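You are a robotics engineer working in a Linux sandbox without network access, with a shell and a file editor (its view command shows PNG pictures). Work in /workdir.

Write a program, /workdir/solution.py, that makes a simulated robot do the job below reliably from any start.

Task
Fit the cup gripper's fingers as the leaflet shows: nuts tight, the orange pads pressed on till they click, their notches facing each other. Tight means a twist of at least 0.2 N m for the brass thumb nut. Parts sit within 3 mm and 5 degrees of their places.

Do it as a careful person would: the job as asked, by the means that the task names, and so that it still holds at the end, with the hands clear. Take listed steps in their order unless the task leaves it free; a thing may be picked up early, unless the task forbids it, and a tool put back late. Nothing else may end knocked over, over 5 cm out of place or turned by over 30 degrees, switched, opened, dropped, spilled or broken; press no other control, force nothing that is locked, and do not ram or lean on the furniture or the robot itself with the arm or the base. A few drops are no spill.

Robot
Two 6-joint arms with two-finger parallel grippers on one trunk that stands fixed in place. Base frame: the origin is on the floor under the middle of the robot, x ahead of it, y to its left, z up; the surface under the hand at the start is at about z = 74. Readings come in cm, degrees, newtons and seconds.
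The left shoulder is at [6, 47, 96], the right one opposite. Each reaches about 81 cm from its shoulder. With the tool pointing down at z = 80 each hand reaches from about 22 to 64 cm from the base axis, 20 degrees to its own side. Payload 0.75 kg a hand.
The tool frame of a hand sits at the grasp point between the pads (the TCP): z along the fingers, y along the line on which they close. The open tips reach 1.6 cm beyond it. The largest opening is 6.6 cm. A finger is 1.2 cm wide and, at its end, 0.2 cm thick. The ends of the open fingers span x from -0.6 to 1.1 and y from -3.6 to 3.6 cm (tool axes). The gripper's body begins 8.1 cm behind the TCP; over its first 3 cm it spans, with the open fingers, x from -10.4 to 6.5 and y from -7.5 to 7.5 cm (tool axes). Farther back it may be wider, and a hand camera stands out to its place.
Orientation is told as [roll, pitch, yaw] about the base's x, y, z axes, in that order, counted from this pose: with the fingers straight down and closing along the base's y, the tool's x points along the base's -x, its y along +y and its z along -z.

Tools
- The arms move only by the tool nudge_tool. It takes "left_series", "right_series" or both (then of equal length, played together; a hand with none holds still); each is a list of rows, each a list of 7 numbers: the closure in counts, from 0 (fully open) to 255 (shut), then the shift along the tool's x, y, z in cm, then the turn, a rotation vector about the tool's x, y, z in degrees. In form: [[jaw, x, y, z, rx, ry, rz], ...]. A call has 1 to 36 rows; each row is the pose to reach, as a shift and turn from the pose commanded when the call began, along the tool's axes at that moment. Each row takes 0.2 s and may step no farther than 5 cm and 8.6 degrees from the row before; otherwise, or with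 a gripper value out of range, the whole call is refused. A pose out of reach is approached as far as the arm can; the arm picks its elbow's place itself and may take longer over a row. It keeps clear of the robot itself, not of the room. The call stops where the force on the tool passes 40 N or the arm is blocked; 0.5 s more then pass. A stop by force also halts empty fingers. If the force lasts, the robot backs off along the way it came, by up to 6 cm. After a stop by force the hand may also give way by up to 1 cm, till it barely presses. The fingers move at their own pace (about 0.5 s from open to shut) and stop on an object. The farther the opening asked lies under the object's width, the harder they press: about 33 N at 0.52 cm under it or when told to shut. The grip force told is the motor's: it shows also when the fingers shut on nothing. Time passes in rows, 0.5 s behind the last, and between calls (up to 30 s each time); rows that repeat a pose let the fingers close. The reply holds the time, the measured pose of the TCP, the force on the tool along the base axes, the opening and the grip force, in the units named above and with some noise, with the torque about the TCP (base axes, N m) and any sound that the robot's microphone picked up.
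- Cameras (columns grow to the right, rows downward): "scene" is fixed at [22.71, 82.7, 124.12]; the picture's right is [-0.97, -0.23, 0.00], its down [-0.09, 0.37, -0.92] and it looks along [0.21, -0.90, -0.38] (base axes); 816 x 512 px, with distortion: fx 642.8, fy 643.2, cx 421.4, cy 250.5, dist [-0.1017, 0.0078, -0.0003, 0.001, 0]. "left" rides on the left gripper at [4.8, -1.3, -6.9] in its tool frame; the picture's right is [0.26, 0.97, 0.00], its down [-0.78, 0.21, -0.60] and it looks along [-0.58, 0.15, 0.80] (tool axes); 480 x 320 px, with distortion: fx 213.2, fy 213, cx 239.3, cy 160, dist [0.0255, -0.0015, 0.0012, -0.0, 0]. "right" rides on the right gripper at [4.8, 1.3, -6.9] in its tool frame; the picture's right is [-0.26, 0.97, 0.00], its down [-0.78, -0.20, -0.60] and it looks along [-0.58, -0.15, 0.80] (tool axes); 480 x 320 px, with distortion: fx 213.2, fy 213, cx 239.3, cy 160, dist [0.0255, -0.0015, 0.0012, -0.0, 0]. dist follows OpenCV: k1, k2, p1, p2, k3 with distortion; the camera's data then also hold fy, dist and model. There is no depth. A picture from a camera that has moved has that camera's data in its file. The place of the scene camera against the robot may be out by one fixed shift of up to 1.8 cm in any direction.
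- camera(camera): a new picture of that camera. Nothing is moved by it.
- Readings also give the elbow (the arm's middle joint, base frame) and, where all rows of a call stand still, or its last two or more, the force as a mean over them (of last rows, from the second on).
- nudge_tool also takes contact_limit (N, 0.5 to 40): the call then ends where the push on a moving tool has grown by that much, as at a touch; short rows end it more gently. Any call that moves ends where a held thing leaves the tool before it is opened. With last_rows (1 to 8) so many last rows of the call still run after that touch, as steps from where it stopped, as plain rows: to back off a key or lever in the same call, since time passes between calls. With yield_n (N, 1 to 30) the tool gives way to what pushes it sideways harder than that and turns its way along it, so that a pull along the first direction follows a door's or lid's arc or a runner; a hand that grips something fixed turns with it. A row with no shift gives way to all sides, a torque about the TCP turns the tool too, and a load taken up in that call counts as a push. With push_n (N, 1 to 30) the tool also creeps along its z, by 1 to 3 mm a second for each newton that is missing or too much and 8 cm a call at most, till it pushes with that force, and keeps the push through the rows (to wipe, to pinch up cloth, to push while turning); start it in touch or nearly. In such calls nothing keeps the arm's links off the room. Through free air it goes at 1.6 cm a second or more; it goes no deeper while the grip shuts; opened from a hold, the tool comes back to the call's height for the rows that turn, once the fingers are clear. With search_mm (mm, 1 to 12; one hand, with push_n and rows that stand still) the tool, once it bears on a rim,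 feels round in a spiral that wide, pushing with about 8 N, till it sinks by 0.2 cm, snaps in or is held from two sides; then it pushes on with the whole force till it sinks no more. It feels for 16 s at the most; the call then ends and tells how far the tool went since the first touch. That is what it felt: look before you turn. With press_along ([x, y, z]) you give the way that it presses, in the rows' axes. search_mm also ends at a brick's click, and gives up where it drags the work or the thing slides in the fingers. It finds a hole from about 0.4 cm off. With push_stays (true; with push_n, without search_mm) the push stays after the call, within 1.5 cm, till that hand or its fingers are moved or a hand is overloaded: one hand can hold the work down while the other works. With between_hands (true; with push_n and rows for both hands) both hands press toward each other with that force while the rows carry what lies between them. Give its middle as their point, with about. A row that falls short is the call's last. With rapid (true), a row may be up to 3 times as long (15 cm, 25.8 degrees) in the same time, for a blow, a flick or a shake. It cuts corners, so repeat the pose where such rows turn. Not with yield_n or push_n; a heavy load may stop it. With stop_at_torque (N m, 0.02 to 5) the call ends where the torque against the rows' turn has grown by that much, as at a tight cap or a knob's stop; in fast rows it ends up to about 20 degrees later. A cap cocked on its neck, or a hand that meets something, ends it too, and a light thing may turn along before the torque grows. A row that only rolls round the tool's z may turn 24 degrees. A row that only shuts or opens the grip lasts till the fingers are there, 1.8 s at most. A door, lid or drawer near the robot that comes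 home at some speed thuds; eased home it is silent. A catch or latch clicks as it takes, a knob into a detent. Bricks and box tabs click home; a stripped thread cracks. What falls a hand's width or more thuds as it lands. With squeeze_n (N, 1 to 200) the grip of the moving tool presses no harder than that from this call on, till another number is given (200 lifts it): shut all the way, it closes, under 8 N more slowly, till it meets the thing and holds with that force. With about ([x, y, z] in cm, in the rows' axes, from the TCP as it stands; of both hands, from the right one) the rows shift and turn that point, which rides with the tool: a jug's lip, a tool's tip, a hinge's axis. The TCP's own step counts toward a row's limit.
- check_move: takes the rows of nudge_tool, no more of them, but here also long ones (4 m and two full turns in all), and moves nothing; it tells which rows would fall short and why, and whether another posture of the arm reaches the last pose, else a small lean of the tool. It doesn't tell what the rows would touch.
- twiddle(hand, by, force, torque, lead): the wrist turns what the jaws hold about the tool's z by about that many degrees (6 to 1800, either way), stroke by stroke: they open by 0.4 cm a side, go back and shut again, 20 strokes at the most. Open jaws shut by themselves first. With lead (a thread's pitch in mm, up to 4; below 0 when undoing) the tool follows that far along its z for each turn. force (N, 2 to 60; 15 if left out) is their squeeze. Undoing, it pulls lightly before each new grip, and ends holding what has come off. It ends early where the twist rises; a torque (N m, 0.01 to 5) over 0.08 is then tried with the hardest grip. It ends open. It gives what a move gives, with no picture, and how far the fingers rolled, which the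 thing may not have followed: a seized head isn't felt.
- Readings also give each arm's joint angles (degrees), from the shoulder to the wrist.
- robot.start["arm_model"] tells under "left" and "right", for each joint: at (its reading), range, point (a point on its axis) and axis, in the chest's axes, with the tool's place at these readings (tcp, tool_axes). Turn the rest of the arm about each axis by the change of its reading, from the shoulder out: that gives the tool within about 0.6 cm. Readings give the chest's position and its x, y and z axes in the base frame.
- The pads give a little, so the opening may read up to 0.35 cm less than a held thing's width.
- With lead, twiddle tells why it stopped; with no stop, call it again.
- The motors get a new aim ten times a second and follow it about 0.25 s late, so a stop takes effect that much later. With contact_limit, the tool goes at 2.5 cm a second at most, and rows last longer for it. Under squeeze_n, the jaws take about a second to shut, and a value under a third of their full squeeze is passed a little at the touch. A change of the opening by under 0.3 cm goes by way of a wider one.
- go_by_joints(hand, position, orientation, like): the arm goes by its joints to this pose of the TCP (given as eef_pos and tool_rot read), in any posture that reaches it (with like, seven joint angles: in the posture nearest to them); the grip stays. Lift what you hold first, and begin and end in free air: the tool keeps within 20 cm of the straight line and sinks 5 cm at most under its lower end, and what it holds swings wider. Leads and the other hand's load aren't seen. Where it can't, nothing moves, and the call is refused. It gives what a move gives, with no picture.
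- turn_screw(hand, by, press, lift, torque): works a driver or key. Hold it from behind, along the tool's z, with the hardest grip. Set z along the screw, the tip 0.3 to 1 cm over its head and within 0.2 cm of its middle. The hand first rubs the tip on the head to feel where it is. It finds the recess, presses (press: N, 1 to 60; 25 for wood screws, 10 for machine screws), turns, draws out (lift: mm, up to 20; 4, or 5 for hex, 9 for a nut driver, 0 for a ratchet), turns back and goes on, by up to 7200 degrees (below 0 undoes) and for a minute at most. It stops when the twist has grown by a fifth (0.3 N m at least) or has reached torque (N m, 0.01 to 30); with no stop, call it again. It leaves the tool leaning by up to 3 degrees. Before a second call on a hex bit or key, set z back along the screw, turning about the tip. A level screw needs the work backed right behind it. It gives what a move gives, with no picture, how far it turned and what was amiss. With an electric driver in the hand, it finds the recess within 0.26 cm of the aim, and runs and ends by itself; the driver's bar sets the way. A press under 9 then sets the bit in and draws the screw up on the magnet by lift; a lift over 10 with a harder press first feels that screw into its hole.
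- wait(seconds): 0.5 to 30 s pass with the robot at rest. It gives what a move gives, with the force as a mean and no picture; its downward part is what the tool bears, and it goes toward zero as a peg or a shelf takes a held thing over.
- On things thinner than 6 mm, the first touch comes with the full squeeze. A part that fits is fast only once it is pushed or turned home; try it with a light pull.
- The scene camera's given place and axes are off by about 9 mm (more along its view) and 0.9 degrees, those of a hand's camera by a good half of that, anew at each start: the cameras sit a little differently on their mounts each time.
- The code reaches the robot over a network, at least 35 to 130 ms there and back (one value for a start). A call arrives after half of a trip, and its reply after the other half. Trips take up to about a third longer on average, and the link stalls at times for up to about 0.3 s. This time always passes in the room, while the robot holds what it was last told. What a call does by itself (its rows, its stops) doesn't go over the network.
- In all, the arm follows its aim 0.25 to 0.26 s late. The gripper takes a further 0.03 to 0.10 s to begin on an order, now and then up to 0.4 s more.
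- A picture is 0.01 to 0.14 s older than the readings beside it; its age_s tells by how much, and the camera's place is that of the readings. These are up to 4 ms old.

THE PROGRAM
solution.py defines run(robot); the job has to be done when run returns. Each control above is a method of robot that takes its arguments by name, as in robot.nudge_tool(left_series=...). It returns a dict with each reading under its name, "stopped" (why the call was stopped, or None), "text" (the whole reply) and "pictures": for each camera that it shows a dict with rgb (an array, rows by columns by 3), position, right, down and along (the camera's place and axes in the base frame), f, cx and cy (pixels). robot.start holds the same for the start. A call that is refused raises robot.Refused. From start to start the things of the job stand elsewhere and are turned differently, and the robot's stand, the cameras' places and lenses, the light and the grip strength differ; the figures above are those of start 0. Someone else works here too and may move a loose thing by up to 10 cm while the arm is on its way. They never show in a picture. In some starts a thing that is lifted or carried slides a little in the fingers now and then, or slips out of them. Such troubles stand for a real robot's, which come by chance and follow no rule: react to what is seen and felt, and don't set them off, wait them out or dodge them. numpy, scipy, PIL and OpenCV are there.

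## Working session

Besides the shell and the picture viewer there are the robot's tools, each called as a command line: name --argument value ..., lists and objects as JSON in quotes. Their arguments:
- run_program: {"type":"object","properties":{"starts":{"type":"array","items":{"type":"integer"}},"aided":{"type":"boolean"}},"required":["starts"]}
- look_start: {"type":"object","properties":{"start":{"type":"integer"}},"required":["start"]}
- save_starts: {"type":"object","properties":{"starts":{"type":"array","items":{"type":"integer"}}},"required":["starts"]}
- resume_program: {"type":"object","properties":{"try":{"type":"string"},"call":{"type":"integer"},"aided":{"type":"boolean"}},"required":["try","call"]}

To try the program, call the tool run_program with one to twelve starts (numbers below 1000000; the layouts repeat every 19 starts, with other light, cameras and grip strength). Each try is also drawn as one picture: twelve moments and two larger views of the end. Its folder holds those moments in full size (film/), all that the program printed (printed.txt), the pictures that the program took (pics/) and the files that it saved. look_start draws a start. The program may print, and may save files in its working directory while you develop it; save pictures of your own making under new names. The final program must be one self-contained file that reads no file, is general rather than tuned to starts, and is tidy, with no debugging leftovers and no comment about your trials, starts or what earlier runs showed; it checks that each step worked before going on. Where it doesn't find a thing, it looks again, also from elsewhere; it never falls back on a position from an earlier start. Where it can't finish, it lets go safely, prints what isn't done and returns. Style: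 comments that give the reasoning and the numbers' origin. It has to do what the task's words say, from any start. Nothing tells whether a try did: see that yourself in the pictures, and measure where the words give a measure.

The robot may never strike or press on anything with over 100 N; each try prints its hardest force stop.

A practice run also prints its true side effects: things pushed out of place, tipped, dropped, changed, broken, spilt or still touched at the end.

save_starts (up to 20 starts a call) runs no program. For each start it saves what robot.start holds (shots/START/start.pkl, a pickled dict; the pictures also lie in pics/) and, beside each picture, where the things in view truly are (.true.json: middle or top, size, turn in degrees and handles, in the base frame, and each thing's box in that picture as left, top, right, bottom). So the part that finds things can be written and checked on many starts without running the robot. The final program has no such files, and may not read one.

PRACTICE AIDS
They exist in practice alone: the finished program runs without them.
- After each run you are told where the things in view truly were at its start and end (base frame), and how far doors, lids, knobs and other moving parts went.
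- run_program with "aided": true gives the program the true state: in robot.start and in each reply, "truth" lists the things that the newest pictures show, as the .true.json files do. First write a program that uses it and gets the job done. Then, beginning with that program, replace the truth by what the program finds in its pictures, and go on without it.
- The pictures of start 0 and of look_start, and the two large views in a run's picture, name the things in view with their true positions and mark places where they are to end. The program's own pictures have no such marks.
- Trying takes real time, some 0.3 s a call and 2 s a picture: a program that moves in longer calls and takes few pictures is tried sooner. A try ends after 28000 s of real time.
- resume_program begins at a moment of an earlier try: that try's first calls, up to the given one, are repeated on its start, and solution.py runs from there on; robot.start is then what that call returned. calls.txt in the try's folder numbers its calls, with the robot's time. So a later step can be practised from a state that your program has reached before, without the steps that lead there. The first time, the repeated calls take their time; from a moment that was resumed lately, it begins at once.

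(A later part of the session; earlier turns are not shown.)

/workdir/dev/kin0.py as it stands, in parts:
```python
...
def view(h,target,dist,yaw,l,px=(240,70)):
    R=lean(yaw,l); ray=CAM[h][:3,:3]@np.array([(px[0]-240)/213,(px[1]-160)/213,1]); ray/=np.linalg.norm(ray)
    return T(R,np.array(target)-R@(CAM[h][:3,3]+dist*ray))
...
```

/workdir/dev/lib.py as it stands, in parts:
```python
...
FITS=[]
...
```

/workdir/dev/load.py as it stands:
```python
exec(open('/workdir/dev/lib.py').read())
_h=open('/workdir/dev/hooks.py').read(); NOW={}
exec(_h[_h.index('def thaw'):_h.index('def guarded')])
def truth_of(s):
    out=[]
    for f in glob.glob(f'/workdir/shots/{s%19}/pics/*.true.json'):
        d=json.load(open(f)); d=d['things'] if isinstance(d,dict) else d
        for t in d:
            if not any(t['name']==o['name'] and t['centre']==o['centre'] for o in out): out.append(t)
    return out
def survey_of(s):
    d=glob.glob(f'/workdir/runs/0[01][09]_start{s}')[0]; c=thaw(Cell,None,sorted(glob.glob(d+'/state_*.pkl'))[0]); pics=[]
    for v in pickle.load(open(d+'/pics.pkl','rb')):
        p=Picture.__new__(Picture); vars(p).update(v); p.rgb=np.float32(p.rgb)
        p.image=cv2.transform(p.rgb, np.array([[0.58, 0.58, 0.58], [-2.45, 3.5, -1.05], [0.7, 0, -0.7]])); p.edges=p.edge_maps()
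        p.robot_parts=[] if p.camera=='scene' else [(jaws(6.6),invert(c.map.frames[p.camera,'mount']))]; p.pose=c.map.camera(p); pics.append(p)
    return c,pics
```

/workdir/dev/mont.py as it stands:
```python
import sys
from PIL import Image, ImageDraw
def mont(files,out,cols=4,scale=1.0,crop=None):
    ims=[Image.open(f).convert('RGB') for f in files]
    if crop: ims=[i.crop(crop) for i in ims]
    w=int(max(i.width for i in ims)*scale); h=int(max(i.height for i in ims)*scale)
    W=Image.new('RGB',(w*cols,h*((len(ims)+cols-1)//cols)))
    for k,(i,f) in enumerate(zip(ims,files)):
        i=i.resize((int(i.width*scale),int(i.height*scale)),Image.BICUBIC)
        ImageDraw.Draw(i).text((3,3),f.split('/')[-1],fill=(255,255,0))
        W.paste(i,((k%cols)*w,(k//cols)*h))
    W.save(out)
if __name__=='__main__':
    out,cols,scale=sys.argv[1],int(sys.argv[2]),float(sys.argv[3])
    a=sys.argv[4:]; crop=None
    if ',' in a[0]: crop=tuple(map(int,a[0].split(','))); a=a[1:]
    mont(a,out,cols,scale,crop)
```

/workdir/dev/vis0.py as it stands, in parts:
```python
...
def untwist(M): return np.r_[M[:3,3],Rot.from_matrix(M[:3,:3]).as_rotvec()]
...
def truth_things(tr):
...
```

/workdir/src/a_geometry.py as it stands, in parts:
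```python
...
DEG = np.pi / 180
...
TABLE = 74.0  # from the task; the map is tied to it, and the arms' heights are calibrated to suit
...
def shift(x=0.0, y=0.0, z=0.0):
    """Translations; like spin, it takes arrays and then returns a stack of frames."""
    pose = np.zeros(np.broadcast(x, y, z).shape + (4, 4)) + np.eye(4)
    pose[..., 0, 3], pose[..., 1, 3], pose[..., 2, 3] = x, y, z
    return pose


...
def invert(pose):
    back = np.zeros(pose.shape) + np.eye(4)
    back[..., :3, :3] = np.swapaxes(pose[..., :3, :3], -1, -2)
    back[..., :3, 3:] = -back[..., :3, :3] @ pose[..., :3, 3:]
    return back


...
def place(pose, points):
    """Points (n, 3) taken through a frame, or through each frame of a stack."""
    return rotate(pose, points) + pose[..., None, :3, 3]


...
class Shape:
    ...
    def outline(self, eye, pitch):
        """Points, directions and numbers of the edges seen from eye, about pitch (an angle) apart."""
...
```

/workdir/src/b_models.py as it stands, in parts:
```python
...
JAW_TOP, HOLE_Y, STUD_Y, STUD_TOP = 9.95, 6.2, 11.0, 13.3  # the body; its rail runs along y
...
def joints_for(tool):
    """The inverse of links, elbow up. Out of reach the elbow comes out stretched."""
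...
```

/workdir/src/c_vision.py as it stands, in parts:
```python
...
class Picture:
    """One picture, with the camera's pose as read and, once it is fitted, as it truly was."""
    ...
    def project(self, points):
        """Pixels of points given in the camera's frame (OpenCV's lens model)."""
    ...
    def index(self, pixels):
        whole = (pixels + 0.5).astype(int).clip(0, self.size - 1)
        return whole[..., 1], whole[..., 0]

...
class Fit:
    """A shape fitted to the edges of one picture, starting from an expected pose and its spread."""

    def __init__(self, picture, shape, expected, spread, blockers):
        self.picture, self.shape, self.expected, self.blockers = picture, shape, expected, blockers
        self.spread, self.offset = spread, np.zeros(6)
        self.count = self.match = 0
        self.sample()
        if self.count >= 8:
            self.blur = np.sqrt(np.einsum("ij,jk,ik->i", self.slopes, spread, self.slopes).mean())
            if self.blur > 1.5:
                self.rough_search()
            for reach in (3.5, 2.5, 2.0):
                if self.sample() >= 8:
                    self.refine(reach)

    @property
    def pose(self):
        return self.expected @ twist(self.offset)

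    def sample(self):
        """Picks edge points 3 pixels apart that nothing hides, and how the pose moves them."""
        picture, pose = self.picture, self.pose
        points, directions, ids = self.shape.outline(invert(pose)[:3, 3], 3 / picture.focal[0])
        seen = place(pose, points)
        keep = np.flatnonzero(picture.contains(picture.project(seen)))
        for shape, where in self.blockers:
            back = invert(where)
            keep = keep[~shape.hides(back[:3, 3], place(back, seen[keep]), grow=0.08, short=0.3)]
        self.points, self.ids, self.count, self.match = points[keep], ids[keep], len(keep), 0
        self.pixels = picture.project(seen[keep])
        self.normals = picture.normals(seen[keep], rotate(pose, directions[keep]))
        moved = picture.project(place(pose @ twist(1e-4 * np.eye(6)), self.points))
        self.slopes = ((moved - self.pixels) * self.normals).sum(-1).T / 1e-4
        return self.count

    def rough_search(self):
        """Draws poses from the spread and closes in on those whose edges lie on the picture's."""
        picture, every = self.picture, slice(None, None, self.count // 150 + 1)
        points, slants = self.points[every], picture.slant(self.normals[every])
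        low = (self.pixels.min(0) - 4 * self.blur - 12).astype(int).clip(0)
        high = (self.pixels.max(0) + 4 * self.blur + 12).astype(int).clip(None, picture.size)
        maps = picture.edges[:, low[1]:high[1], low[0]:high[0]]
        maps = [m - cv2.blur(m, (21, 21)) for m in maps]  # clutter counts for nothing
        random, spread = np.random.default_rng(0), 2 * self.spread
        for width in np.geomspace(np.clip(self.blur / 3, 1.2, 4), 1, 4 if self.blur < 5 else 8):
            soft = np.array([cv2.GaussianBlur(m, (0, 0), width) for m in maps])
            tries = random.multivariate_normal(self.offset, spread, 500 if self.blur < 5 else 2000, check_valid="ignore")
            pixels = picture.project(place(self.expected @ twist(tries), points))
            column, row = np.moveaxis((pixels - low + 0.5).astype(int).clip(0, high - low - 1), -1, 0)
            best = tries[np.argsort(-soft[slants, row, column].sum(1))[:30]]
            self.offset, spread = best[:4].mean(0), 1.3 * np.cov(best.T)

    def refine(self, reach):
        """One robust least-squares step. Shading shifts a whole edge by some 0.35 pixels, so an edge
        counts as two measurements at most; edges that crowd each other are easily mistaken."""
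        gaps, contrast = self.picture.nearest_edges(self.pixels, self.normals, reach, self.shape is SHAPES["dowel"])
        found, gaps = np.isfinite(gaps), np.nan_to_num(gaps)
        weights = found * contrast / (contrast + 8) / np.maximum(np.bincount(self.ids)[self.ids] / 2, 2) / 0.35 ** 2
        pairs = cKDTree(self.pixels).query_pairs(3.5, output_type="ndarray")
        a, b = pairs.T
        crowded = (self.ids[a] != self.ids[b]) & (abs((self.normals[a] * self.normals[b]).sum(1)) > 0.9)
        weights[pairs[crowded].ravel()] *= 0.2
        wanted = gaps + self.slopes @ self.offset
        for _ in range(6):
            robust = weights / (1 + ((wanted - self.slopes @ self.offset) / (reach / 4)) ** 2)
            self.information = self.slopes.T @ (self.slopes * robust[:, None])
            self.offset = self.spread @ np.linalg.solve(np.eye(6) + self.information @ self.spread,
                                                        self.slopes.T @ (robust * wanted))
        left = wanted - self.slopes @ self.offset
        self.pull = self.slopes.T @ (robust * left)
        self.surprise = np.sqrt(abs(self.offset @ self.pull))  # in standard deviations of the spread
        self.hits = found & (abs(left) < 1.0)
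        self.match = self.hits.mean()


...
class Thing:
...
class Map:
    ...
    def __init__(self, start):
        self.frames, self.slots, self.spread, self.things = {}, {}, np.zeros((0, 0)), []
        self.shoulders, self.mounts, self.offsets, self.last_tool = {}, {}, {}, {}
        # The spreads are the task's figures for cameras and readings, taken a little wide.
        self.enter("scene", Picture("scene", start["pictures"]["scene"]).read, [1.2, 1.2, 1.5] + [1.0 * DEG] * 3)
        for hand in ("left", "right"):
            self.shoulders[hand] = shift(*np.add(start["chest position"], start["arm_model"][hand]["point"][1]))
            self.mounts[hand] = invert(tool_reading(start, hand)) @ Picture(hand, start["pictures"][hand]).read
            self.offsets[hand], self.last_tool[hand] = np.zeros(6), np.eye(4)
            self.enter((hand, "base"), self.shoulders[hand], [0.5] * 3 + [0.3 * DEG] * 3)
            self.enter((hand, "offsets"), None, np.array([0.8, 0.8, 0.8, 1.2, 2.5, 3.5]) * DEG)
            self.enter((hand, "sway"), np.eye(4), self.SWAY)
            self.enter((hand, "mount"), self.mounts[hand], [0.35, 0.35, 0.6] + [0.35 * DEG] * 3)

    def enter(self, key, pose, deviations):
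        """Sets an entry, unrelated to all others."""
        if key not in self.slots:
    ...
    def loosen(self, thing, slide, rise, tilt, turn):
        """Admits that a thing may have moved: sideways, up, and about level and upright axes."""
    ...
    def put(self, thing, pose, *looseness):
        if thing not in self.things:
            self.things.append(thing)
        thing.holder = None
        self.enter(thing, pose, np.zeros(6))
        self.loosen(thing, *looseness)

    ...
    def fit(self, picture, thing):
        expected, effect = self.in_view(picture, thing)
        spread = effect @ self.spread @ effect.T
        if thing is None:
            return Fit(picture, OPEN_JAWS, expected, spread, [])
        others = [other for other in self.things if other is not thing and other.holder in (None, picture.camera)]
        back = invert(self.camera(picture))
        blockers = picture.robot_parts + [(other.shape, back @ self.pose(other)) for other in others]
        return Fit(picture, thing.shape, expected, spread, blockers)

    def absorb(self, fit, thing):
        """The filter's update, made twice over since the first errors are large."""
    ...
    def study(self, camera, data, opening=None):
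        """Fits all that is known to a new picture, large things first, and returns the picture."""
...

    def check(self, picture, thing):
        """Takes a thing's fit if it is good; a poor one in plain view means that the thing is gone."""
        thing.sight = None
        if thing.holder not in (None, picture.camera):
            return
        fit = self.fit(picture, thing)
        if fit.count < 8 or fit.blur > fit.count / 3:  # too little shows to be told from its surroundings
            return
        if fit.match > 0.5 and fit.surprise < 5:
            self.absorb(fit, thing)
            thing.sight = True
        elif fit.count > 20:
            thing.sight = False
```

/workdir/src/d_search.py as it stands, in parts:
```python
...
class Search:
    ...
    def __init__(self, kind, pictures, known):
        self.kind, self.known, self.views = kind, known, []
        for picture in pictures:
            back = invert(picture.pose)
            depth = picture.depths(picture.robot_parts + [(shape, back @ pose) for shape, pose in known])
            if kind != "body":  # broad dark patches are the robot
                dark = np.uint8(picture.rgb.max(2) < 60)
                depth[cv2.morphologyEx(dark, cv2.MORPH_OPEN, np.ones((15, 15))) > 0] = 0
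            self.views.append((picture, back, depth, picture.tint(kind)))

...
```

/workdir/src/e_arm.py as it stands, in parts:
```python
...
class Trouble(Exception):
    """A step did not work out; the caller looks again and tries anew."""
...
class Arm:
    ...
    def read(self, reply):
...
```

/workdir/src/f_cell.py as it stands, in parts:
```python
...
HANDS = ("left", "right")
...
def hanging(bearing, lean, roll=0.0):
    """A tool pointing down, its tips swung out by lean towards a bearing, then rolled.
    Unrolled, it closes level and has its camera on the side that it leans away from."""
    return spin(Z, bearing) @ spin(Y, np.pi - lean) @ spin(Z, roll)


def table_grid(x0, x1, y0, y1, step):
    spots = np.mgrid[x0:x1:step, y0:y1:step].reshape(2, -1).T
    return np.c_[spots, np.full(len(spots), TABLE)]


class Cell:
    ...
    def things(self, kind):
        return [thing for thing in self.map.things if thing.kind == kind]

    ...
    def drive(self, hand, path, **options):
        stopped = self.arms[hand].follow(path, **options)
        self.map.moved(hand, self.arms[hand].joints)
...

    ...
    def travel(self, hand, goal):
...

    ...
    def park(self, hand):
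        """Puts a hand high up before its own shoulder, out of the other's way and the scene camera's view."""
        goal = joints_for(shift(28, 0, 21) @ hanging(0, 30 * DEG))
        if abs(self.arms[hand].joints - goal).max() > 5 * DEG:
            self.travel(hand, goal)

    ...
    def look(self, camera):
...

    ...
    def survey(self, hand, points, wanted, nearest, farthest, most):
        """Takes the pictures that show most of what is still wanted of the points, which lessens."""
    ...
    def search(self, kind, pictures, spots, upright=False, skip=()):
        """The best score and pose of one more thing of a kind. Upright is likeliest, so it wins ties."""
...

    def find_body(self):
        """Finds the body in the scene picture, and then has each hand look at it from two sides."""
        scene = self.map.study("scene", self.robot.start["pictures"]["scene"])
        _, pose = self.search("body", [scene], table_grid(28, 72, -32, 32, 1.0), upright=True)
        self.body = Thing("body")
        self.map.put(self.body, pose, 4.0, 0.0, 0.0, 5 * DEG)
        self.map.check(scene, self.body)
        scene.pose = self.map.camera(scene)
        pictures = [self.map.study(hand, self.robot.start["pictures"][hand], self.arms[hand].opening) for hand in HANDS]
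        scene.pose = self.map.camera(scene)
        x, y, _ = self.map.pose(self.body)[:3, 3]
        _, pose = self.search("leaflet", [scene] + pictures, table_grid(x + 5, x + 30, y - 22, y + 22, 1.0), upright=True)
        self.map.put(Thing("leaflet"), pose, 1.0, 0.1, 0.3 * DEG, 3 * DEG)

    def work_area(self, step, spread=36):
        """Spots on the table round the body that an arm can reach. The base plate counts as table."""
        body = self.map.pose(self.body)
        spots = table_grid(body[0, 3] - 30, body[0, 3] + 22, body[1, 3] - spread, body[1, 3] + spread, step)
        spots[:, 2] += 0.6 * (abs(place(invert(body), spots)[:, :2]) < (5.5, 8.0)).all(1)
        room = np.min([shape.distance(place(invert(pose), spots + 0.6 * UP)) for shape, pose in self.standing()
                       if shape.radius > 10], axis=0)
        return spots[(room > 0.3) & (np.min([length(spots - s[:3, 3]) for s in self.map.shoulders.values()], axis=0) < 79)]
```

View /tmp/p.png

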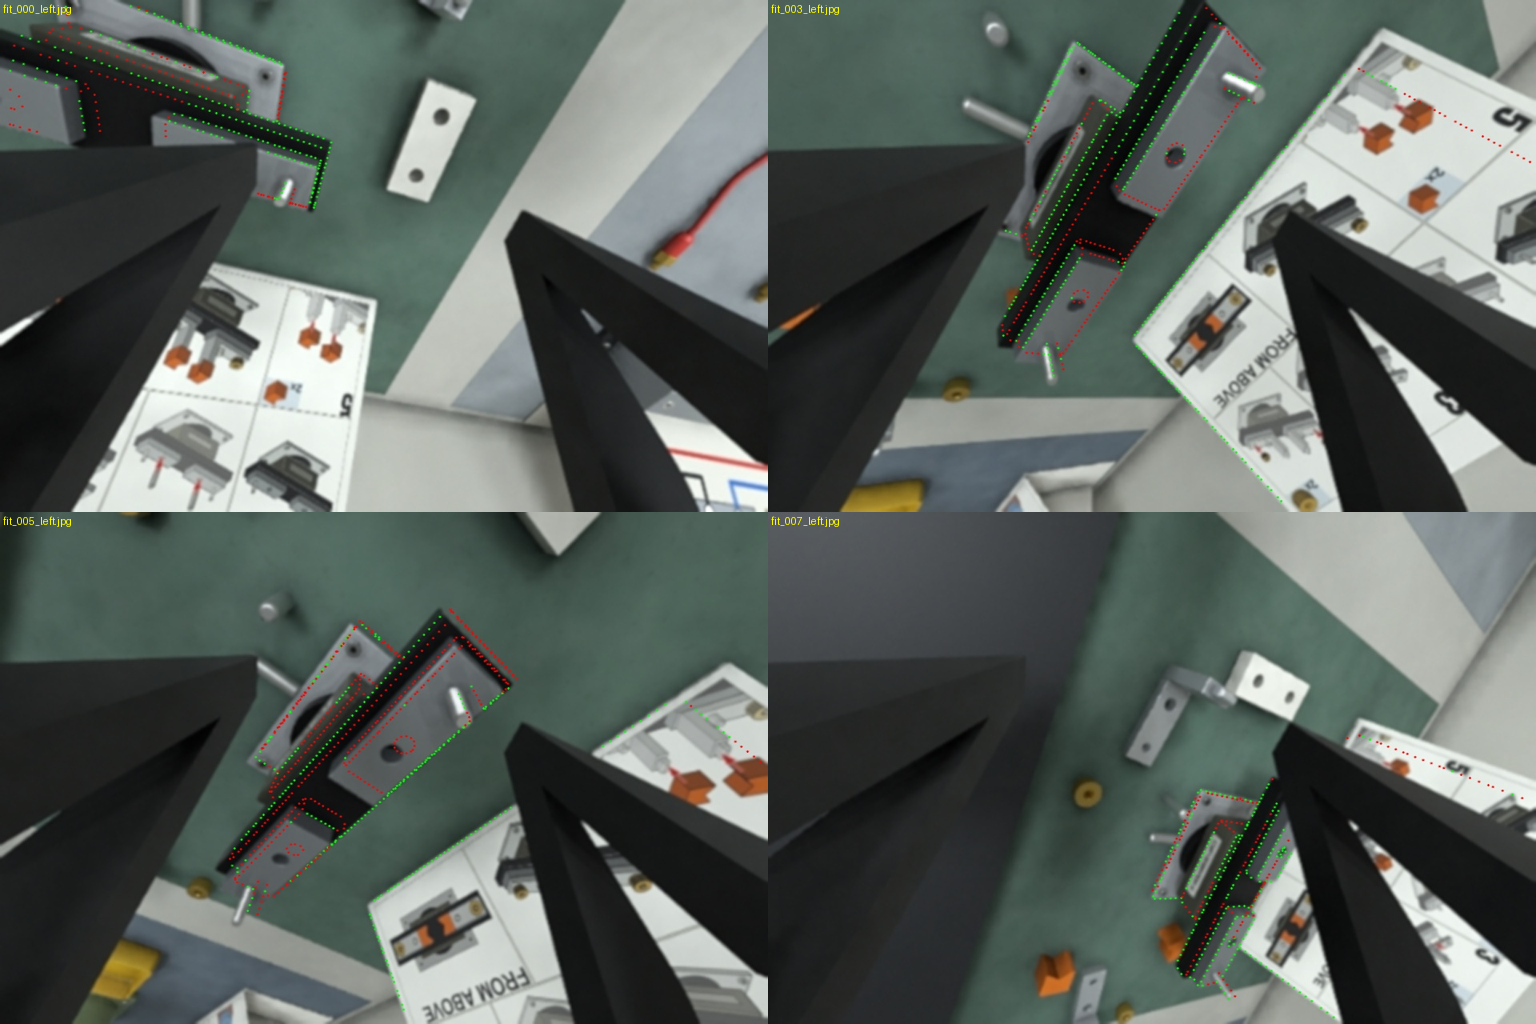

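```bash
cd /workdir && python3 - <<'E'
p='src/c_vision.py'; s=open(p).read()
s=s.replace("def __init__(self, picture, shape, expected, spread, blockers):","def __init__(self, picture, shape, expected, spread, blockers, seed=0):")
s=s.replace("        self.count = self.match = 0\n        self.sample()","        self.count = self.match = self.blur = 0\n        self.sample()")
s=s.replace("                self.rough_search()\n","                self.rough_search(np.random.default_rng(seed))\n")
s=s.replace("    def rough_search(self):","    def rough_search(self, random):")
s=s.replace("        random, spread = np.random.default_rng(0), 2 * self.spread\n","        spread = 2 * self.spread\n")
s=s.replace("""        picture, every = self.picture, slice(None, None, self.count // 150 + 1)
""","""        picture, shares = self.picture, np.cumsum(self.shares)
        every = np.unique(np.searchsorted(shares, np.linspace(0, shares[-1], 150)))
""")
s=s.replace("""        self.pixels = picture.project(seen[keep])
""","""        self.shares = np.bincount(self.ids)[self.ids] ** -0.6  # long edges alone fit in many places
        self.pixels = picture.project(seen[keep])
""")
s=s.replace("self.match = self.hits.mean()","self.match = np.average(self.hits, weights=self.shares)")
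s=s.replace("""        return Fit(picture, thing.shape, expected, spread, blockers)
""","""        fit = Fit(picture, thing.shape, expected, spread, blockers)
        for seed in range(1, 1 + min(int(fit.blur / 3), 4)):  # a wide search may end in the wrong place
            fit = max(fit, Fit(picture, thing.shape, expected, spread, blockers, seed), key=lambda fit: fit.match)
        return fit
""")
s=s.replace("""        self.enter("scene", Picture("scene", start["pictures"]["scene"]).read, [1.2, 1.2, 1.5] + [1.0 * DEG] * 3)
""","""        self.enter("scene", Picture("scene", start["pictures"]["scene"]).read, [1.2, 1.2, 1.5] + [1.0 * DEG] * 3)
""")
s=s.replace("""[0.35, 0.35, 0.6] + [0.35 * DEG] * 3)

""","""[0.35, 0.35, 0.6] + [0.35 * DEG] * 3)
        self.priors = {key: self.spread[slot, slot].copy() for key, slot in self.slots.items()}

""")
a=s.index("    def check(self")
s=s[:a]+'''    def distrust(self, camera):
        """Gives back half of the first doubt about a camera and its arm, after a fit that misled."""
        for key, prior in self.priors.items():
            if camera in (key, key[0]):
                self.spread[self.slots[key], self.slots[key]] += prior / 4

    def check(self, picture, thing):
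        """Takes a thing's fit if it is good; a poor one in plain view means that the thing is gone."""
        thing.sight = None
        if thing.holder not in (None, picture.camera):
            return
        if thing.kind == "leaflet":  # its print is full of false edges, so it must not sway the calibration
            self.loosen(thing, 0.7, 0.1, 0.2 * DEG, 1 * DEG)
        fit = self.fit(picture, thing)
        if thing.kind == "body" and fit.count > 100 and not fit.good:  # it is bolted down: the fault is ours
            self.distrust(picture.camera)
            fit = self.fit(picture, thing)
        if fit.count < 8 or fit.blur > fit.count / 3:  # too little shows to be told from its surroundings
            return
        if fit.good:
            self.absorb(fit, thing)
            thing.sight = True
        elif fit.count > 20:
            thing.sight = False


'''
s=s.replace('''    def sample(self):''','''    @property
    def good(self):
        """Right fits match 0.65 to 0.95 of the edges; the wider the search, the more match by chance."""
        return self.match > 0.52 + 0.015 * min(self.blur, 8) and self.surprise < 5

    def sample(self):''')
open(p,'w').write(s)

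p='src/d_search.py'; s=open(p).read()
s=s.replace("""            self.views.append(""","""            for shape, pose in known:  # their edges are spoken for
                pixels = picture.project(place(back @ pose, shape.outline(invert(back @ pose)[:3, 3], 0.004)[0]))
                for step in itertools.product((-1, 0, 1), repeat=2):
                    depth[picture.index(pixels + step)] = 0
            self.views.append(""")
open(p,'w').write(s)

p='src/f_cell.py'; s=open(p).read()
a=s.index("    def find_body"); b=s.index("    def work_area")
s=s[:a]+'''    def find_body(self):
        """Finds the body and the leaflet in the scene picture, with both hands out of its view."""
        for hand in HANDS:
            self.drive(hand, [PARKED])
        self.body = Thing("body")
        for _ in range(3):
            scene = self.look("scene")
            _, pose = self.search("body", [scene], table_grid(28, 72, -32, 32, 1.0), upright=True, skip=[self.body])
            if pose is not None:
                self.map.put(self.body, pose, 4.0, 0.0, 0.0, 5 * DEG)
                self.map.check(scene, self.body)
            if self.body.sight:
                break
        else:
            raise Trouble("the gripper's body is not to be seen")
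        scene.pose, (x, y, _) = self.map.camera(scene), self.map.pose(self.body)[:3, 3]
        _, pose = self.search("leaflet", [scene], table_grid(x + 5, x + 30, y - 22, y + 22, 1.0), upright=True)
        self.map.put(Thing("leaflet"), pose, 2.0, 0.1, 0.3 * DEG, 3 * DEG)
        return scene

'''+s[b:]
s=s.replace('''        """Puts a hand high up before its own shoulder, out of the other's way and the scene camera's view."""
        goal = joints_for(shift(28, 0, 21) @ hanging(0, 30 * DEG))
        if abs(self.arms[hand].joints - goal).max() > 5 * DEG:
            self.travel(hand, goal)''','''        if abs(self.arms[hand].joints - PARKED).max() > 5 * DEG:
            self.travel(hand, PARKED)''')
s=s.replace('''def table_grid''','''# High up before its own shoulder, a hand is out of the other's way and of the scene camera's view.
PARKED = joints_for(shift(28, 0, 21) @ hanging(0, 30 * DEG))


def table_grid''')
open(p,'w').write(s)
E
cat > dev/t_replay.py <<'E'
exec(open('/workdir/dev/load.py').read())
from PIL import Image
def pic(f):
    d=json.load(open(f[:-4]+'.json')); d['rgb']=np.array(Image.open(f).convert('RGB')); return d
class R:
    def camera(s,camera): return dict(pictures={camera:pic(s.next)})
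for s in map(int,sys.argv[1:]):
    d=glob.glob(f'/workdir/runs/0[01][09]_start{s}')[0]; fs=sorted(glob.glob(d+'/pics/*.png'))[3:]
    r=R(); r.start=pickle.load(open(f'/workdir/shots/{s}/start.pkl','rb')); c=Cell(r); c.drive=lambda *a,**k:None; r.next=fs[-1]; t0=time.process_time(); FITS.clear()
    try: c.find_body()
    except Trouble as e: print(s,e,[(f.count,f.match) for f in FITS]); continue
    T=dict(truth_things(truth_of(s))); out=['%.2f'%FITS[-1].match]; e0=c.map.pose(c.body)[:2,3]-T['body'][:2,3]; l0=c.map.pose(c.things('leaflet')[0])
    for f in fs:
        r.next=f; FITS.clear(); c.look(f.split('_')[-1][:-4]); out.append('>'.join('%.0f'%(f.match*100)+'!'*(f.surprise>5 if f.match else 0) for f in FITS if f.kind=='body'))
    l1=c.map.pose(c.things('leaflet')[0])
    print(s,e0.round(1),(c.map.pose(c.body)[:2,3]-T['body'][:2,3]).round(1),' '.join(out),'leaf',(l1-l0)[:2,3].round(1),(l1-T['leaflet'])[:2,3].round(1) if 'leaflet' in T else '','%.0fs'%(time.process_time()-t0),flush=True)
E
export OMP_NUM_THREADS=1 OPENBLAS_NUM_THREADS=1; (python3 dev/t_replay.py $(seq 0 9) > /tmp/a.txt 2>&1 & python3 dev/t_replay.py $(seq 10 18) > /tmp/b.txt 2>&1; wait); cat /tmp/a.txt /tmp/b.txt
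```

```text
Traceback (most recent call last):
  File "/workdir/dev/t_replay.py", line 14, in <module>
    r.next=f; FITS.clear(); c.look(f.split('_')[-1][:-4]); out.append('>'.join('%.0f'%(f.match*100)+'!'*(f.surprise>5 if f.match else 0) for f in FITS if f.kind=='body'))
                                                                      ~~~~~~~~^^^^^^^^^^^^^^^^^^^^^^^^^^^^^^^^^^^^^^^^^^^^^^^^^^^^^^^^^^^^^^^^^^^^^^^^^^^^^^^^^^^^^^^^^^^
  File "/workdir/dev/t_replay.py", line 14, in <genexpr>
    r.next=f; FITS.clear(); c.look(f.split('_')[-1][:-4]); out.append('>'.join('%.0f'%(f.match*100)+'!'*(f.surprise>5 if f.match else 0) for f in FITS if f.kind=='body'))
                                                                                                    ~~~^^~~~~~~~~~~~~~~~~~~~~~~~~~~~~~~~
TypeError: can't multiply sequence by non-int of type 'numpy.bool'
Traceback (most recent call last):
  File "/workdir/dev/t_replay.py", line 14, in <module>
    r.next=f; FITS.clear(); c.look(f.split('_')[-1][:-4]); out.append('>'.join('%.0f'%(f.match*100)+'!'*(f.surprise>5 if f.match else 0) for f in FITS if f.kind=='body'))
                                                                      ~~~~~~~~^^^^^^^^^^^^^^^^^^^^^^^^^^^^^^^^^^^^^^^^^^^^^^^^^^^^^^^^^^^^^^^^^^^^^^^^^^^^^^^^^^^^^^^^^^^
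  File "/workdir/dev/t_replay.py", line 14, in <genexpr>
    r.next=f; FITS.clear(); c.look(f.split('_')[-1][:-4]); out.append('>'.join('%.0f'%(f.match*100)+'!'*(f.surprise>5 if f.match else 0) for f in FITS if f.kind=='body'))
                                                                                                    ~~~^^~~~~~~~~~~~~~~~~~~~~~~~~~~~~~~~
TypeError: can't multiply sequence by non-int of type 'numpy.bool'
```

```bash
cd /workdir && sed -i "s/'!'\*(f.surprise>5 if f.match else 0)/'!'*int(f.surprise>5 if f.match else 0)/" dev/t_replay.py
export OMP_NUM_THREADS=1 OPENBLAS_NUM_THREADS=1; (python3 dev/t_replay.py $(seq 0 9) > /tmp/a.txt 2>&1 & python3 dev/t_replay.py $(seq 10 18) > /tmp/b.txt 2>&1; wait); cat /tmp/a.txt /tmp/b.txt
```

```text
0 [-0.  0.] [0.1 0.1] 0.84 86 81 82 78 88 82 77 89 90 87 81 92 84 84 leaf [-0.1  0.2]  7s
1 [1.6 1.6] [1.1 0.4] 0.85 82 72 72 77 77 83 73 76 85 81 81 82 78 85 leaf [-1.3 -0.7]  12s
2 [ 0.3 -0.8] [-0.  0.] 0.86 81 75 77 80 84 0 84 74 91 86 85 80 84 84 leaf [-0.8  0.4] [-0.2 -0.2] 13s
3 [-1.5 -0.2] [0.  0.2] 0.81 79 80 80 75 75 93 85 78 88 86 81 83 100 86 81 leaf [1.4 0.9]  9s
4 [-0.9  0.8] [0.3 0.3] 0.86 90 83 80 88 81 81 83 80 90 81 88 89 87 85 leaf [ 0.8 -1.1] [ 0.1 -0.2] 10s
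5 [ 1.4 -0.3] [0.6 0.3] 0.84 79 79 78 81 79 76 79 82 79 79 82 76 75 77 83 leaf [-0.9  0.5]  11s
6 [0.  1.1] [-0.2 -0. ] 0.77 83 83 88 81 83 89 90 85 83 83 84 90 83 76 leaf [-0.5 -1. ]  11s
7 [-1.2  0. ] [-0.2  0.4] 0.79 78 82 85 81 77 79 78 75 88 84 86 88 90 88 77 leaf [0.7 0.9]  9s
8 [-2.4  1. ] [ 0.4 -0. ] 0.84 79 76 84 81 81 76 69 79 85 82 85 88 86 84 leaf [ 2.2 -1.8]  7s
9 [ 0.9 -0.3] [ 0.7 -0.2] 0.82 0 0 64!>81! 34 76!>85 88 85 84 83 91 79 leaf [-0.5  0.2] [ 0.5 -0.2] 13s
10 [ 2.4 -2.7] [ 0.4 -0. ] 0.84 81 82 76 82 72 86 84 83 86 88 76 83 84 83 leaf [-2.5  3.2] [0.3 0.4] 12s
11 [2. 3.] [0.3 0.4] 0.84 83 79 80 89 90 94 81 90 83 87 87 84 74 87 84 leaf [-2.2 -3. ]  11s
12 [1.9 1. ] [ 0.2 -0.1] 0.81 81 78 77 83 84 73 84 78 86 80 78 83 95 82 leaf [-2.  -1.2] [-0.  -0.2] 10s
13 [-0.   0.6] [ 0.6 -0.5] 0.86 76 78 86 97 77 77 73 77 87 88 87 79 80 80 84 leaf [ 0.2 -0.6] [ 0.4 -0.3] 11s
14 [ 2.3 -1. ] [ 1.  -0.6] 0.86 83 87 39>85 84 86 77 84 89 81!>80! 88 70 76 80 76 86 leaf [-2.  -0.2]  15s
15 [-1.3  0.9] [0.4 0.1] 0.84 77 83 85 73 79 76 76 79 93!>92! 89!>89! 92 90 0 82 leaf [ 1.5 -1.3]  19s
16 the gripper's body is not to be seen [(399, np.float64(0.2593108707524139)), (375, np.float64(0.25486878896834936)), (375, np.float64(0.25486878896834936)), (377, np.float64(0.2630856741774139)), (377, np.float64(0.2630856741774139)), (393, np.float64(0.2302095442138296)), (393, np.float64(0.2302095442138296)), (365, np.float64(0.2502955853235474)), (365, np.float64(0.2502955853235474)), (363, np.float64(0.24788730020000993))]
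17 [-0.3  0.8] [-0.5  0.2] 0.86 83 78 82 85 69 85 83 79 85 80 81 80 85 87 leaf [-0.5 -0.9] [-0.7 -0.1] 8s
18 [0.2 0.6] [-0.1  0.2] 0.84 82 96 90 84 87 83 84 85 89 83 70 87 80 80 84 leaf [-0.8 -0.7]  8s
```

```bash
cd /workdir && cat > /tmp/t1.py <<'E'
exec(open('/workdir/dev/t_replay.py').read().split('for s in map')[0])
for s in map(int,sys.argv[1:]):
    d=glob.glob(f'/workdir/runs/0[01][09]_start{s}')[0]; fs=sorted(glob.glob(d+'/pics/*.png'))[3:]
    r=R(); r.start=pickle.load(open(f'/workdir/shots/{s}/start.pkl','rb')); c=Cell(r); c.drive=lambda *a,**k:None; r.next=fs[-1]; c.find_body()
    for f in fs:
        r.next=f; FITS.clear(); h=f.split('_')[-1][:-4]; p=c.look(h)
        if h!='scene': print(s,h[0],(p.joints/DEG).round(),[(f.count,round(float(f.match),2),round(float(f.blur),1),round(float(f.surprise),1)) for f in FITS if f.kind=='body' and f.match],'off',(c.map.offsets[h]/DEG).round(1),'sway',(untwist(c.map.frames[h,'sway'])*[10,10,10,57,57,57]).round(1))
E
python3 /tmp/t1.py 14 15
```

```text
14 l [-45.  42.  53.   8.  61. -28.] [(473, 0.83, 25.6, 1.3)] off [ 0.1  0.1 -0.1 -0.7 -1.1 -0.9] sway [-0. -0.  0.  0.  0. -0.]
14 l [-52.  51.  34.   5.  70. -49.] [(522, 0.87, 1.5, 1.8)] off [ 0.5 -0.1 -0.  -0.9 -1.   0.1] sway [-0.2  0.  -0.2 -0.  -0.   0.1]
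14 l [-52.  17.  87.  -0.  79.  18.] [(276, 0.39, 1.3, 0.5), (281, 0.85, 7.3, 0.8)] off [ 0.6 -0.1 -0.2 -0.6 -0.9 -0.5] sway [-0.  0. -0. -0.  0. -0.]
14 l [-30.  19.  92.   1.  71.  66.] [(289, 0.84, 1.4, 1.0)] off [ 0.6 -0.1 -0.3 -0.7 -1.1 -0.2] sway [ 0.1  0.1 -0.1 -0.   0.   0. ]
14 l [-62.  24.  87.  -0.  65.  19.] [(81, 0.86, 1.2, 2.9)] off [ 0.4  0.3 -0.6 -0.8 -1.1 -0.4] sway [-0.1 -0.3  0.3  0.1  0.1  0.1]
14 l [-18.  22.  81.  -1.  75.  69.] [(272, 0.77, 0.8, 0.9)] off [ 0.4  0.4 -0.6 -0.9 -1.2 -0.3] sway [ 0.   0.1 -0.1 -0.  -0.   0. ]
14 l [ -9.  34.  74. -24.  70.  95.] [(200, 0.84, 0.8, 1.1)] off [ 0.3  0.4 -0.7 -0.8 -1.1 -0.5] sway [ 0.1 -0.1  0.1  0.   0.   0. ]
14 l [-76.  52.  44.  23.  68.  22.] [(171, 0.89, 1.5, 0.9)] off [ 0.3  0.5 -0.7 -0.8 -1.2 -0.4] sway [ 0.  -0.1  0.   0.1  0.   0. ]
14 r [14. 25. 70. 27. 76.  1.] [(426, 0.81, 19.1, 5.7), (426, 0.8, 21.3, 5.1)] off [ 0.2  0.3  0.1 -5.3 -2.  -6.2] sway [-0.   0.   0.   0.1  0.  -0. ]
14 r [24. 34. 63. 32. 75. -6.] [(571, 0.88, 8.5, 2.4)] off [ 1.   0.2 -0.  -6.3 -1.7 -4. ] sway [0.  0.  0.1 0.1 0.  0. ]
14 r [ 12.  25.  74.  23. 102. -13.] [(252, 0.7, 1.6, 2.2)] off [ 1.5  0.3 -0.4 -6.3 -1.9 -3.2] sway [-0.2  0.1 -0.2  0.  -0.1  0. ]
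14 r [  1.  18.  86.  17.  78. -94.] [(309, 0.76, 0.9, 1.0)] off [ 1.4  0.4 -0.5 -6.4 -1.8 -3.3] sway [ 0.   0.2  0.  -0.  -0.  -0. ]
14 r [ -10.   33.   77.   30.   84. -102.] [(230, 0.8, 0.7, 1.2)] off [ 1.4  0.7 -0.7 -6.5 -1.8 -3.3] sway [ 0.   0.2  0.1 -0.   0.  -0. ]
14 r [   4.   34.   68.   37.   68. -161.] [(367, 0.76, 0.8, 1.4)] off [ 1.4  0.6 -0.7 -6.6 -1.7 -3.2] sway [-0.1 -0.2 -0.2  0.  -0.1  0. ]
15 l [-51.  31.  73.  -1.  57.   9.] [(563, 0.77, 26.6, 1.8)] off [-0.2 -0.2 -0.1 -1.  -1.9 -0.6] sway [ 0. -0. -0.  0. -0. -0.]
15 l [-55.  21.  79.   6.  65.   3.] [(512, 0.83, 1.2, 1.6)] off [-0.1  0.2 -0.1 -1.1 -2.4 -0.3] sway [-0.2 -0.1 -0.   0.  -0.  -0. ]
15 l [-82.  36.  58.  25. 105.  -2.] [(239, 0.85, 1.5, 0.8)] off [-0.   0.3 -0.3 -1.  -2.3 -0.1] sway [ 0.  -0.1 -0.2  0.  -0.   0. ]
15 l [-45.  -9. 117.   0.  75.  25.] [(301, 0.73, 1.2, 0.9)] off [-0.   0.2 -0.2 -0.9 -2.2 -0.1] sway [ 0.1 -0.   0.1  0.   0.1  0. ]
15 l [-38.   4. 111.  17.  59.  40.] [(342, 0.79, 0.7, 1.3)] off [ 0.1  0.2 -0.2 -0.9 -2.3  0. ] sway [ 0.3 -0.2  0.2  0.   0.  -0. ]
15 l [-20.  36.  63.  -1.  79.  80.] [(328, 0.76, 0.9, 1.6)] off [ 0.1  0.4 -0.3 -0.9 -2.1  0.2] sway [ 0.2 -0.3 -0.1 -0.  -0.1 -0.1]
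15 l [-34.  53.  32.  -0.  73. 155.] [(344, 0.76, 0.8, 0.8)] off [ 0.2  0.3 -0.4 -0.9 -2.1  0.1] sway [-0.1  0.  -0.2  0.  -0.  -0. ]
15 l [-18.  32.  79. -10. 100.  71.] [(193, 0.79, 0.8, 0.9)] off [ 0.1  0.3 -0.4 -0.9 -2.1  0.1] sway [-0.   0.1 -0.2  0.  -0.  -0. ]
15 r [ 36.  39.  52.   1.  87. -73.] [(436, 0.93, 15.4, 6.6), (437, 0.92, 17.1, 6.0)] off [0. 0. 0. 0. 0. 0.] sway [0. 0. 0. 0. 0. 0.]
15 r [ 32.  28.  63.  14.  86. -62.] [(474, 0.89, 16.3, 5.6), (474, 0.89, 17.8, 5.1)] off [-0.3 -0.6 -0.3  4.3  0.5  3.8] sway [ 0.  0. -0. -0. -0.  0.]
15 r [ 18.  21.  90.  -6.  67. -78.] [(274, 0.92, 6.1, 3.8)] off [-1.9 -0.  -0.3  6.5  1.3  1. ] sway [ 0. -0.  0. -0. -0.  0.]
15 r [ -10.   27.   95.   28.   76. -138.] [(151, 0.9, 1.6, 0.8)] off [-1.9  0.1 -0.5  6.5  1.1  1. ] sway [ 0.1  0.   0.1 -0.   0.  -0. ]
15 r [  -4.   14.   96.   11.   71. -151.] [] off [-1.9  0.1 -0.5  6.5  1.1  1. ] sway [ 0. -0.  0.  0.  0. -0.]
```

View /workdir/runs/010_start16/fit_032_scene.jpg

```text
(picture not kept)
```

```bash
cd /workdir && python3 - <<'E'
exec(open('dev/lib.py').read())
for s in range(19):
    p=pickle.load(open(f'shots/{s}/start.pkl','rb'))['pictures']['scene']; print(s,np.array(p['position']),np.array(p['along']),round(p['f']),end=' | ' if s%2==0 else '\n')
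E
python3 dev/mont.py /tmp/p.png 4 0.24 $(for s in $(seq 0 18); do ls runs/0[01][09]_start$s/fit_*_scene.jpg | tail -1; done)
```

```text
0 [ 22.71  82.7  124.12] [ 0.21 -0.9  -0.38] 643 | 1 [  4.24  80.4  114.99] [ 0.45 -0.84 -0.3 ] 616
2 [ 15.48 -81.17 122.07] [ 0.23  0.89 -0.4 ] 652 | 3 [ 18.84  75.4  119.28] [ 0.27 -0.9  -0.34] 648
4 [ 27.05 -78.25 117.58] [ 0.16  0.93 -0.32] 624 | 5 [ -13.78 -109.21  127.56] [ 0.48  0.81 -0.33] 652
6 [  9.25  73.1  119.55] [ 0.45 -0.79 -0.41] 647 | 7 [ 24.09  73.73 121.06] [ 0.27 -0.9  -0.34] 652
8 [ 20.8  -77.47 106.8 ] [ 0.29  0.93 -0.21] 615 | 9 [ 13.45  68.   127.76] [ 0.32 -0.82 -0.47] 572
10 [ 17.71  75.19 120.87] [ 0.2  -0.91 -0.35] 643 | 11 [ 16.77 -86.81 121.22] [ 0.26  0.9  -0.36] 651
12 [ 11.96 -81.88 113.81] [ 0.28  0.92 -0.27] 652 | 13 [  8.85 103.33 130.7 ] [ 0.17 -0.91 -0.39] 652
14 [ 11.92 -76.83 125.54] [ 0.38  0.82 -0.43] 602 | 15 [  8.26 -70.93 118.05] [ 0.42  0.83 -0.37] 555
16 [-13.95  47.68 126.35] [ 0.68 -0.59 -0.43] 606 | 17 [ 25.47 -81.3  123.12] [ 0.16  0.9  -0.4 ] 624
18 [ 21.87 -70.41 120.34] [ 0.27  0.89 -0.37] 606 | 
```

View /tmp/p.png

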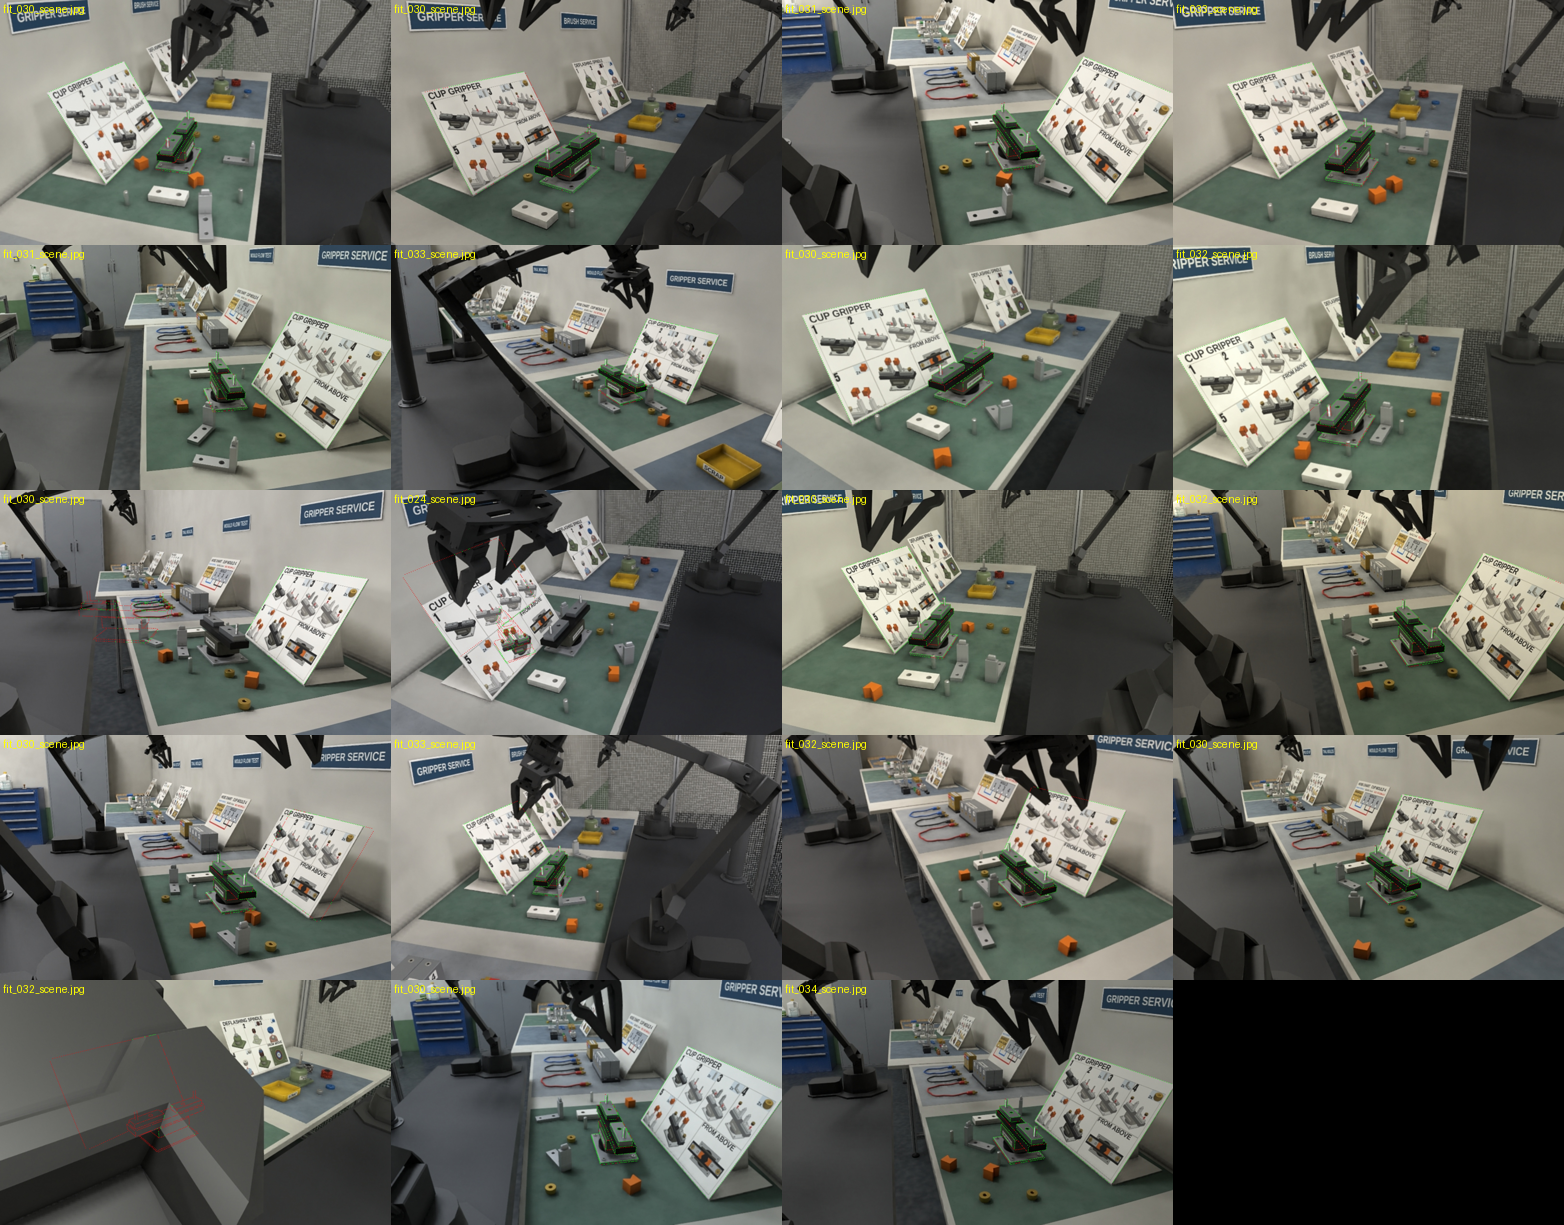

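```bash
cd /workdir && python3 - <<'E'
p='src/f_cell.py'; s=open(p).read()
a=s.index("    def find_body"); b=s.index("    def work_area")
s=s[:a]+'''    def find_body(self):
        """Finds the body and the leaflet in the scene picture; failing that, with the hands moved aside."""
        self.body, scene = Thing("body"), self.map.study("scene", self.robot.start["pictures"]["scene"])
        for hand in (*HANDS, None):
            _, pose = self.search("body", [scene], table_grid(28, 72, -32, 32, 1.0), upright=True, skip=[self.body])
            if pose is not None:
                self.map.put(self.body, pose, 4.0, 0.0, 0.0, 5 * DEG)
                self.map.check(scene, self.body)
            if self.body.sight:
                break
            if hand is None:
                raise Trouble("the gripper's body is not to be seen")
            self.drive(hand, [PARKED])
            scene = self.look("scene")
        scene.pose, (x, y, _) = self.map.camera(scene), self.map.pose(self.body)[:3, 3]
        _, pose = self.search("leaflet", [scene], table_grid(x + 5, x + 30, y - 22, y + 22, 1.0), upright=True)
        self.map.put(Thing("leaflet"), pose, 2.0, 0.1, 0.3 * DEG, 3 * DEG)
        return scene

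    def take_stock(self):
        """Has each hand look at the body from two sides, which calibrates it, and then over the table."""
        pictures, area = [self.find_body()], self.work_area(2.0)
        wanted = np.ones(len(area))
        for hand in HANDS:
            jaw_tops = place(self.map.pose(self.body), [(x, y, JAW_TOP) for x in (-2, 2) for y in (-12, -6, 0, 6, 12)])
            pictures += self.survey(hand, jaw_tops, np.ones(len(jaw_tops)), 18, 26, 2)
            pictures += self.survey(hand, area, wanted, 24, 34, 6)
        for picture in pictures:
            picture.pose = self.map.camera(picture)
        spots = self.work_area(0.5)
        for kind in ("block", "finger", "finger", "pad", "pad", "nut", "nut", "dowel", "dowel"):
            score, pose = self.search(kind, pictures, spots, upright=kind != "dowel")
            if pose is not None:
                self.map.put(Thing(kind), pose, 0.3, 0.03, 0.3 * DEG, 4 * DEG)
        self.floor = TABLE

'''+s[b:]
s=s.replace("PARKED = joints_for(shift(28, 0, 21)","PARKED = joints_for(shift(31, 0, 19)")
open(p,'w').write(s)
p='src/c_vision.py'; s=open(p).read()
s=s.replace("np.array([0.8, 0.8, 0.8, 1.2, 2.5, 3.5])","np.array([1.0, 0.8, 0.8, 3.5, 3.0, 3.5])")
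open(p,'w').write(s)
p='dev/t_replay.py'; s=open(p).read()
s=s.replace("r.next=fs[-1]; t0","r.next=fs[-1]; fs=fs[:-1]; t0")
open(p,'w').write(s)
E
export OMP_NUM_THREADS=1 OPENBLAS_NUM_THREADS=1; (python3 dev/t_replay.py $(seq 0 9) > /tmp/a.txt 2>&1 & python3 dev/t_replay.py $(seq 10 18) > /tmp/b.txt 2>&1; wait); cat /tmp/a.txt /tmp/b.txt
```

```text
0 [-0.1  0. ] [0.1 0.1] 0.84 87 81 83 78 88 82 78 86 89 85 81 92 83 leaf [-0.   0.2]  10s
1 [1.5 1.5] [1.1 0.3] 0.85 80 72 72 81 76 81 75 75 86 83 83 82 79 leaf [-0.8 -1.1]  10s
2 [ 0.4 -0.8] [ 0. -0.] 0.84 81 76 78 81 84 0 85 72 91 86 84 78 85 leaf [-0.6  0.7] [-0.1  0.1] 9s
3 [-1.6 -0.2] [0.  0.2] 0.80 80 80 81 73 75 93 87 78 87 85 80 86 100 85 leaf [1.6 0.7]  10s
4 [-0.9  0.8] [0.4 0.3] 0.83 88 83 81 89 82 82 84 81 90 80 87 88 87 leaf [ 1.  -0.5] [0.3 0.5] 10s
5 [ 1.6 -0.1] [0.6 0.3] 0.82 80 80 82 82 79 78 79 83 79 79 83 77 74 78 leaf [-1.2  0.5]  11s
6 [0.  1.1] [-0.2 -0.1] 0.78 82 83 87 80 85 89 91 86 85 82 84 91 82 leaf [-0.5 -1.2]  9s
7 [-1.2 -0. ] [-0.2  0.5] 0.77 78 83 83 81 77 80 78 72 88 85 85 87 88 88 leaf [0.6 0.6]  8s
8 [-2.4  1. ] [ 0.4 -0.1] 0.84 80 77 84 83 80 76 69 79 85 84 83 87 86 leaf [ 2.5 -1.3]  8s
9 [ 0.9 -0.3] [ 0.8 -0.2] 0.80 0 63 77!>81 90 84 82 83 79 83 91 leaf [-0.1  0.3] [ 1. -0.] 12s
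10 [ 2.4 -2.7] [ 0.4 -0. ] 0.84 82 82 78 81 74 86 83 83 86 88 72 82 84 leaf [-2.3  2.9] [0.4 0.2] 12s
11 [2. 3.] [0.3 0.4] 0.84 83 79 79 90 90 94 84 86 82 88 87 84 73 88 leaf [-2.1 -2.6]  12s
12 [1.9 1. ] [ 0.2 -0. ] 0.83 81 79 79 83 84 75 84 78 86 82 77 83 93 leaf [-1.9 -0.9] [-0.   0.1] 12s
13 [0.  0.7] [ 0.6 -0.4] 0.85 77 76 86 97 79 76 71 77 89 90 86 80 81 82 leaf [ 0.5 -1.2] [ 0.6 -0.5] 12s
14 [ 2.3 -1. ] [ 1.  -0.6] 0.85 83 87 37>82 85 86 78 80 89 83 85 73 76 78 77 leaf [-1.9  0.3]  9s
15 [-1.3  0.9] [0.3 0.1] 0.83 76 83 84 72 79 75 76 78 92 89 91 91 0 leaf [ 1.3 -1.1]  9s
16 [-0.6 -0.3] [-0.1 -0. ] 0.85 78 83 88 78 84 73 84 78 80 85 84 81 84 83 leaf [-2.7  0.4]  9s
17 [-0.3  0.8] [-0.5  0.1] 0.86 82 79 81 85 73 85 84 79 83 81 81 80 85 leaf [-0.4 -0.5] [-0.6  0.3] 9s
18 [0.3 0.7] [-0.1  0.3] 0.82 82 98 90 84 89 83 82 85 87 82 73 87 79 77 leaf [-0.6 -0.3]  9s
```

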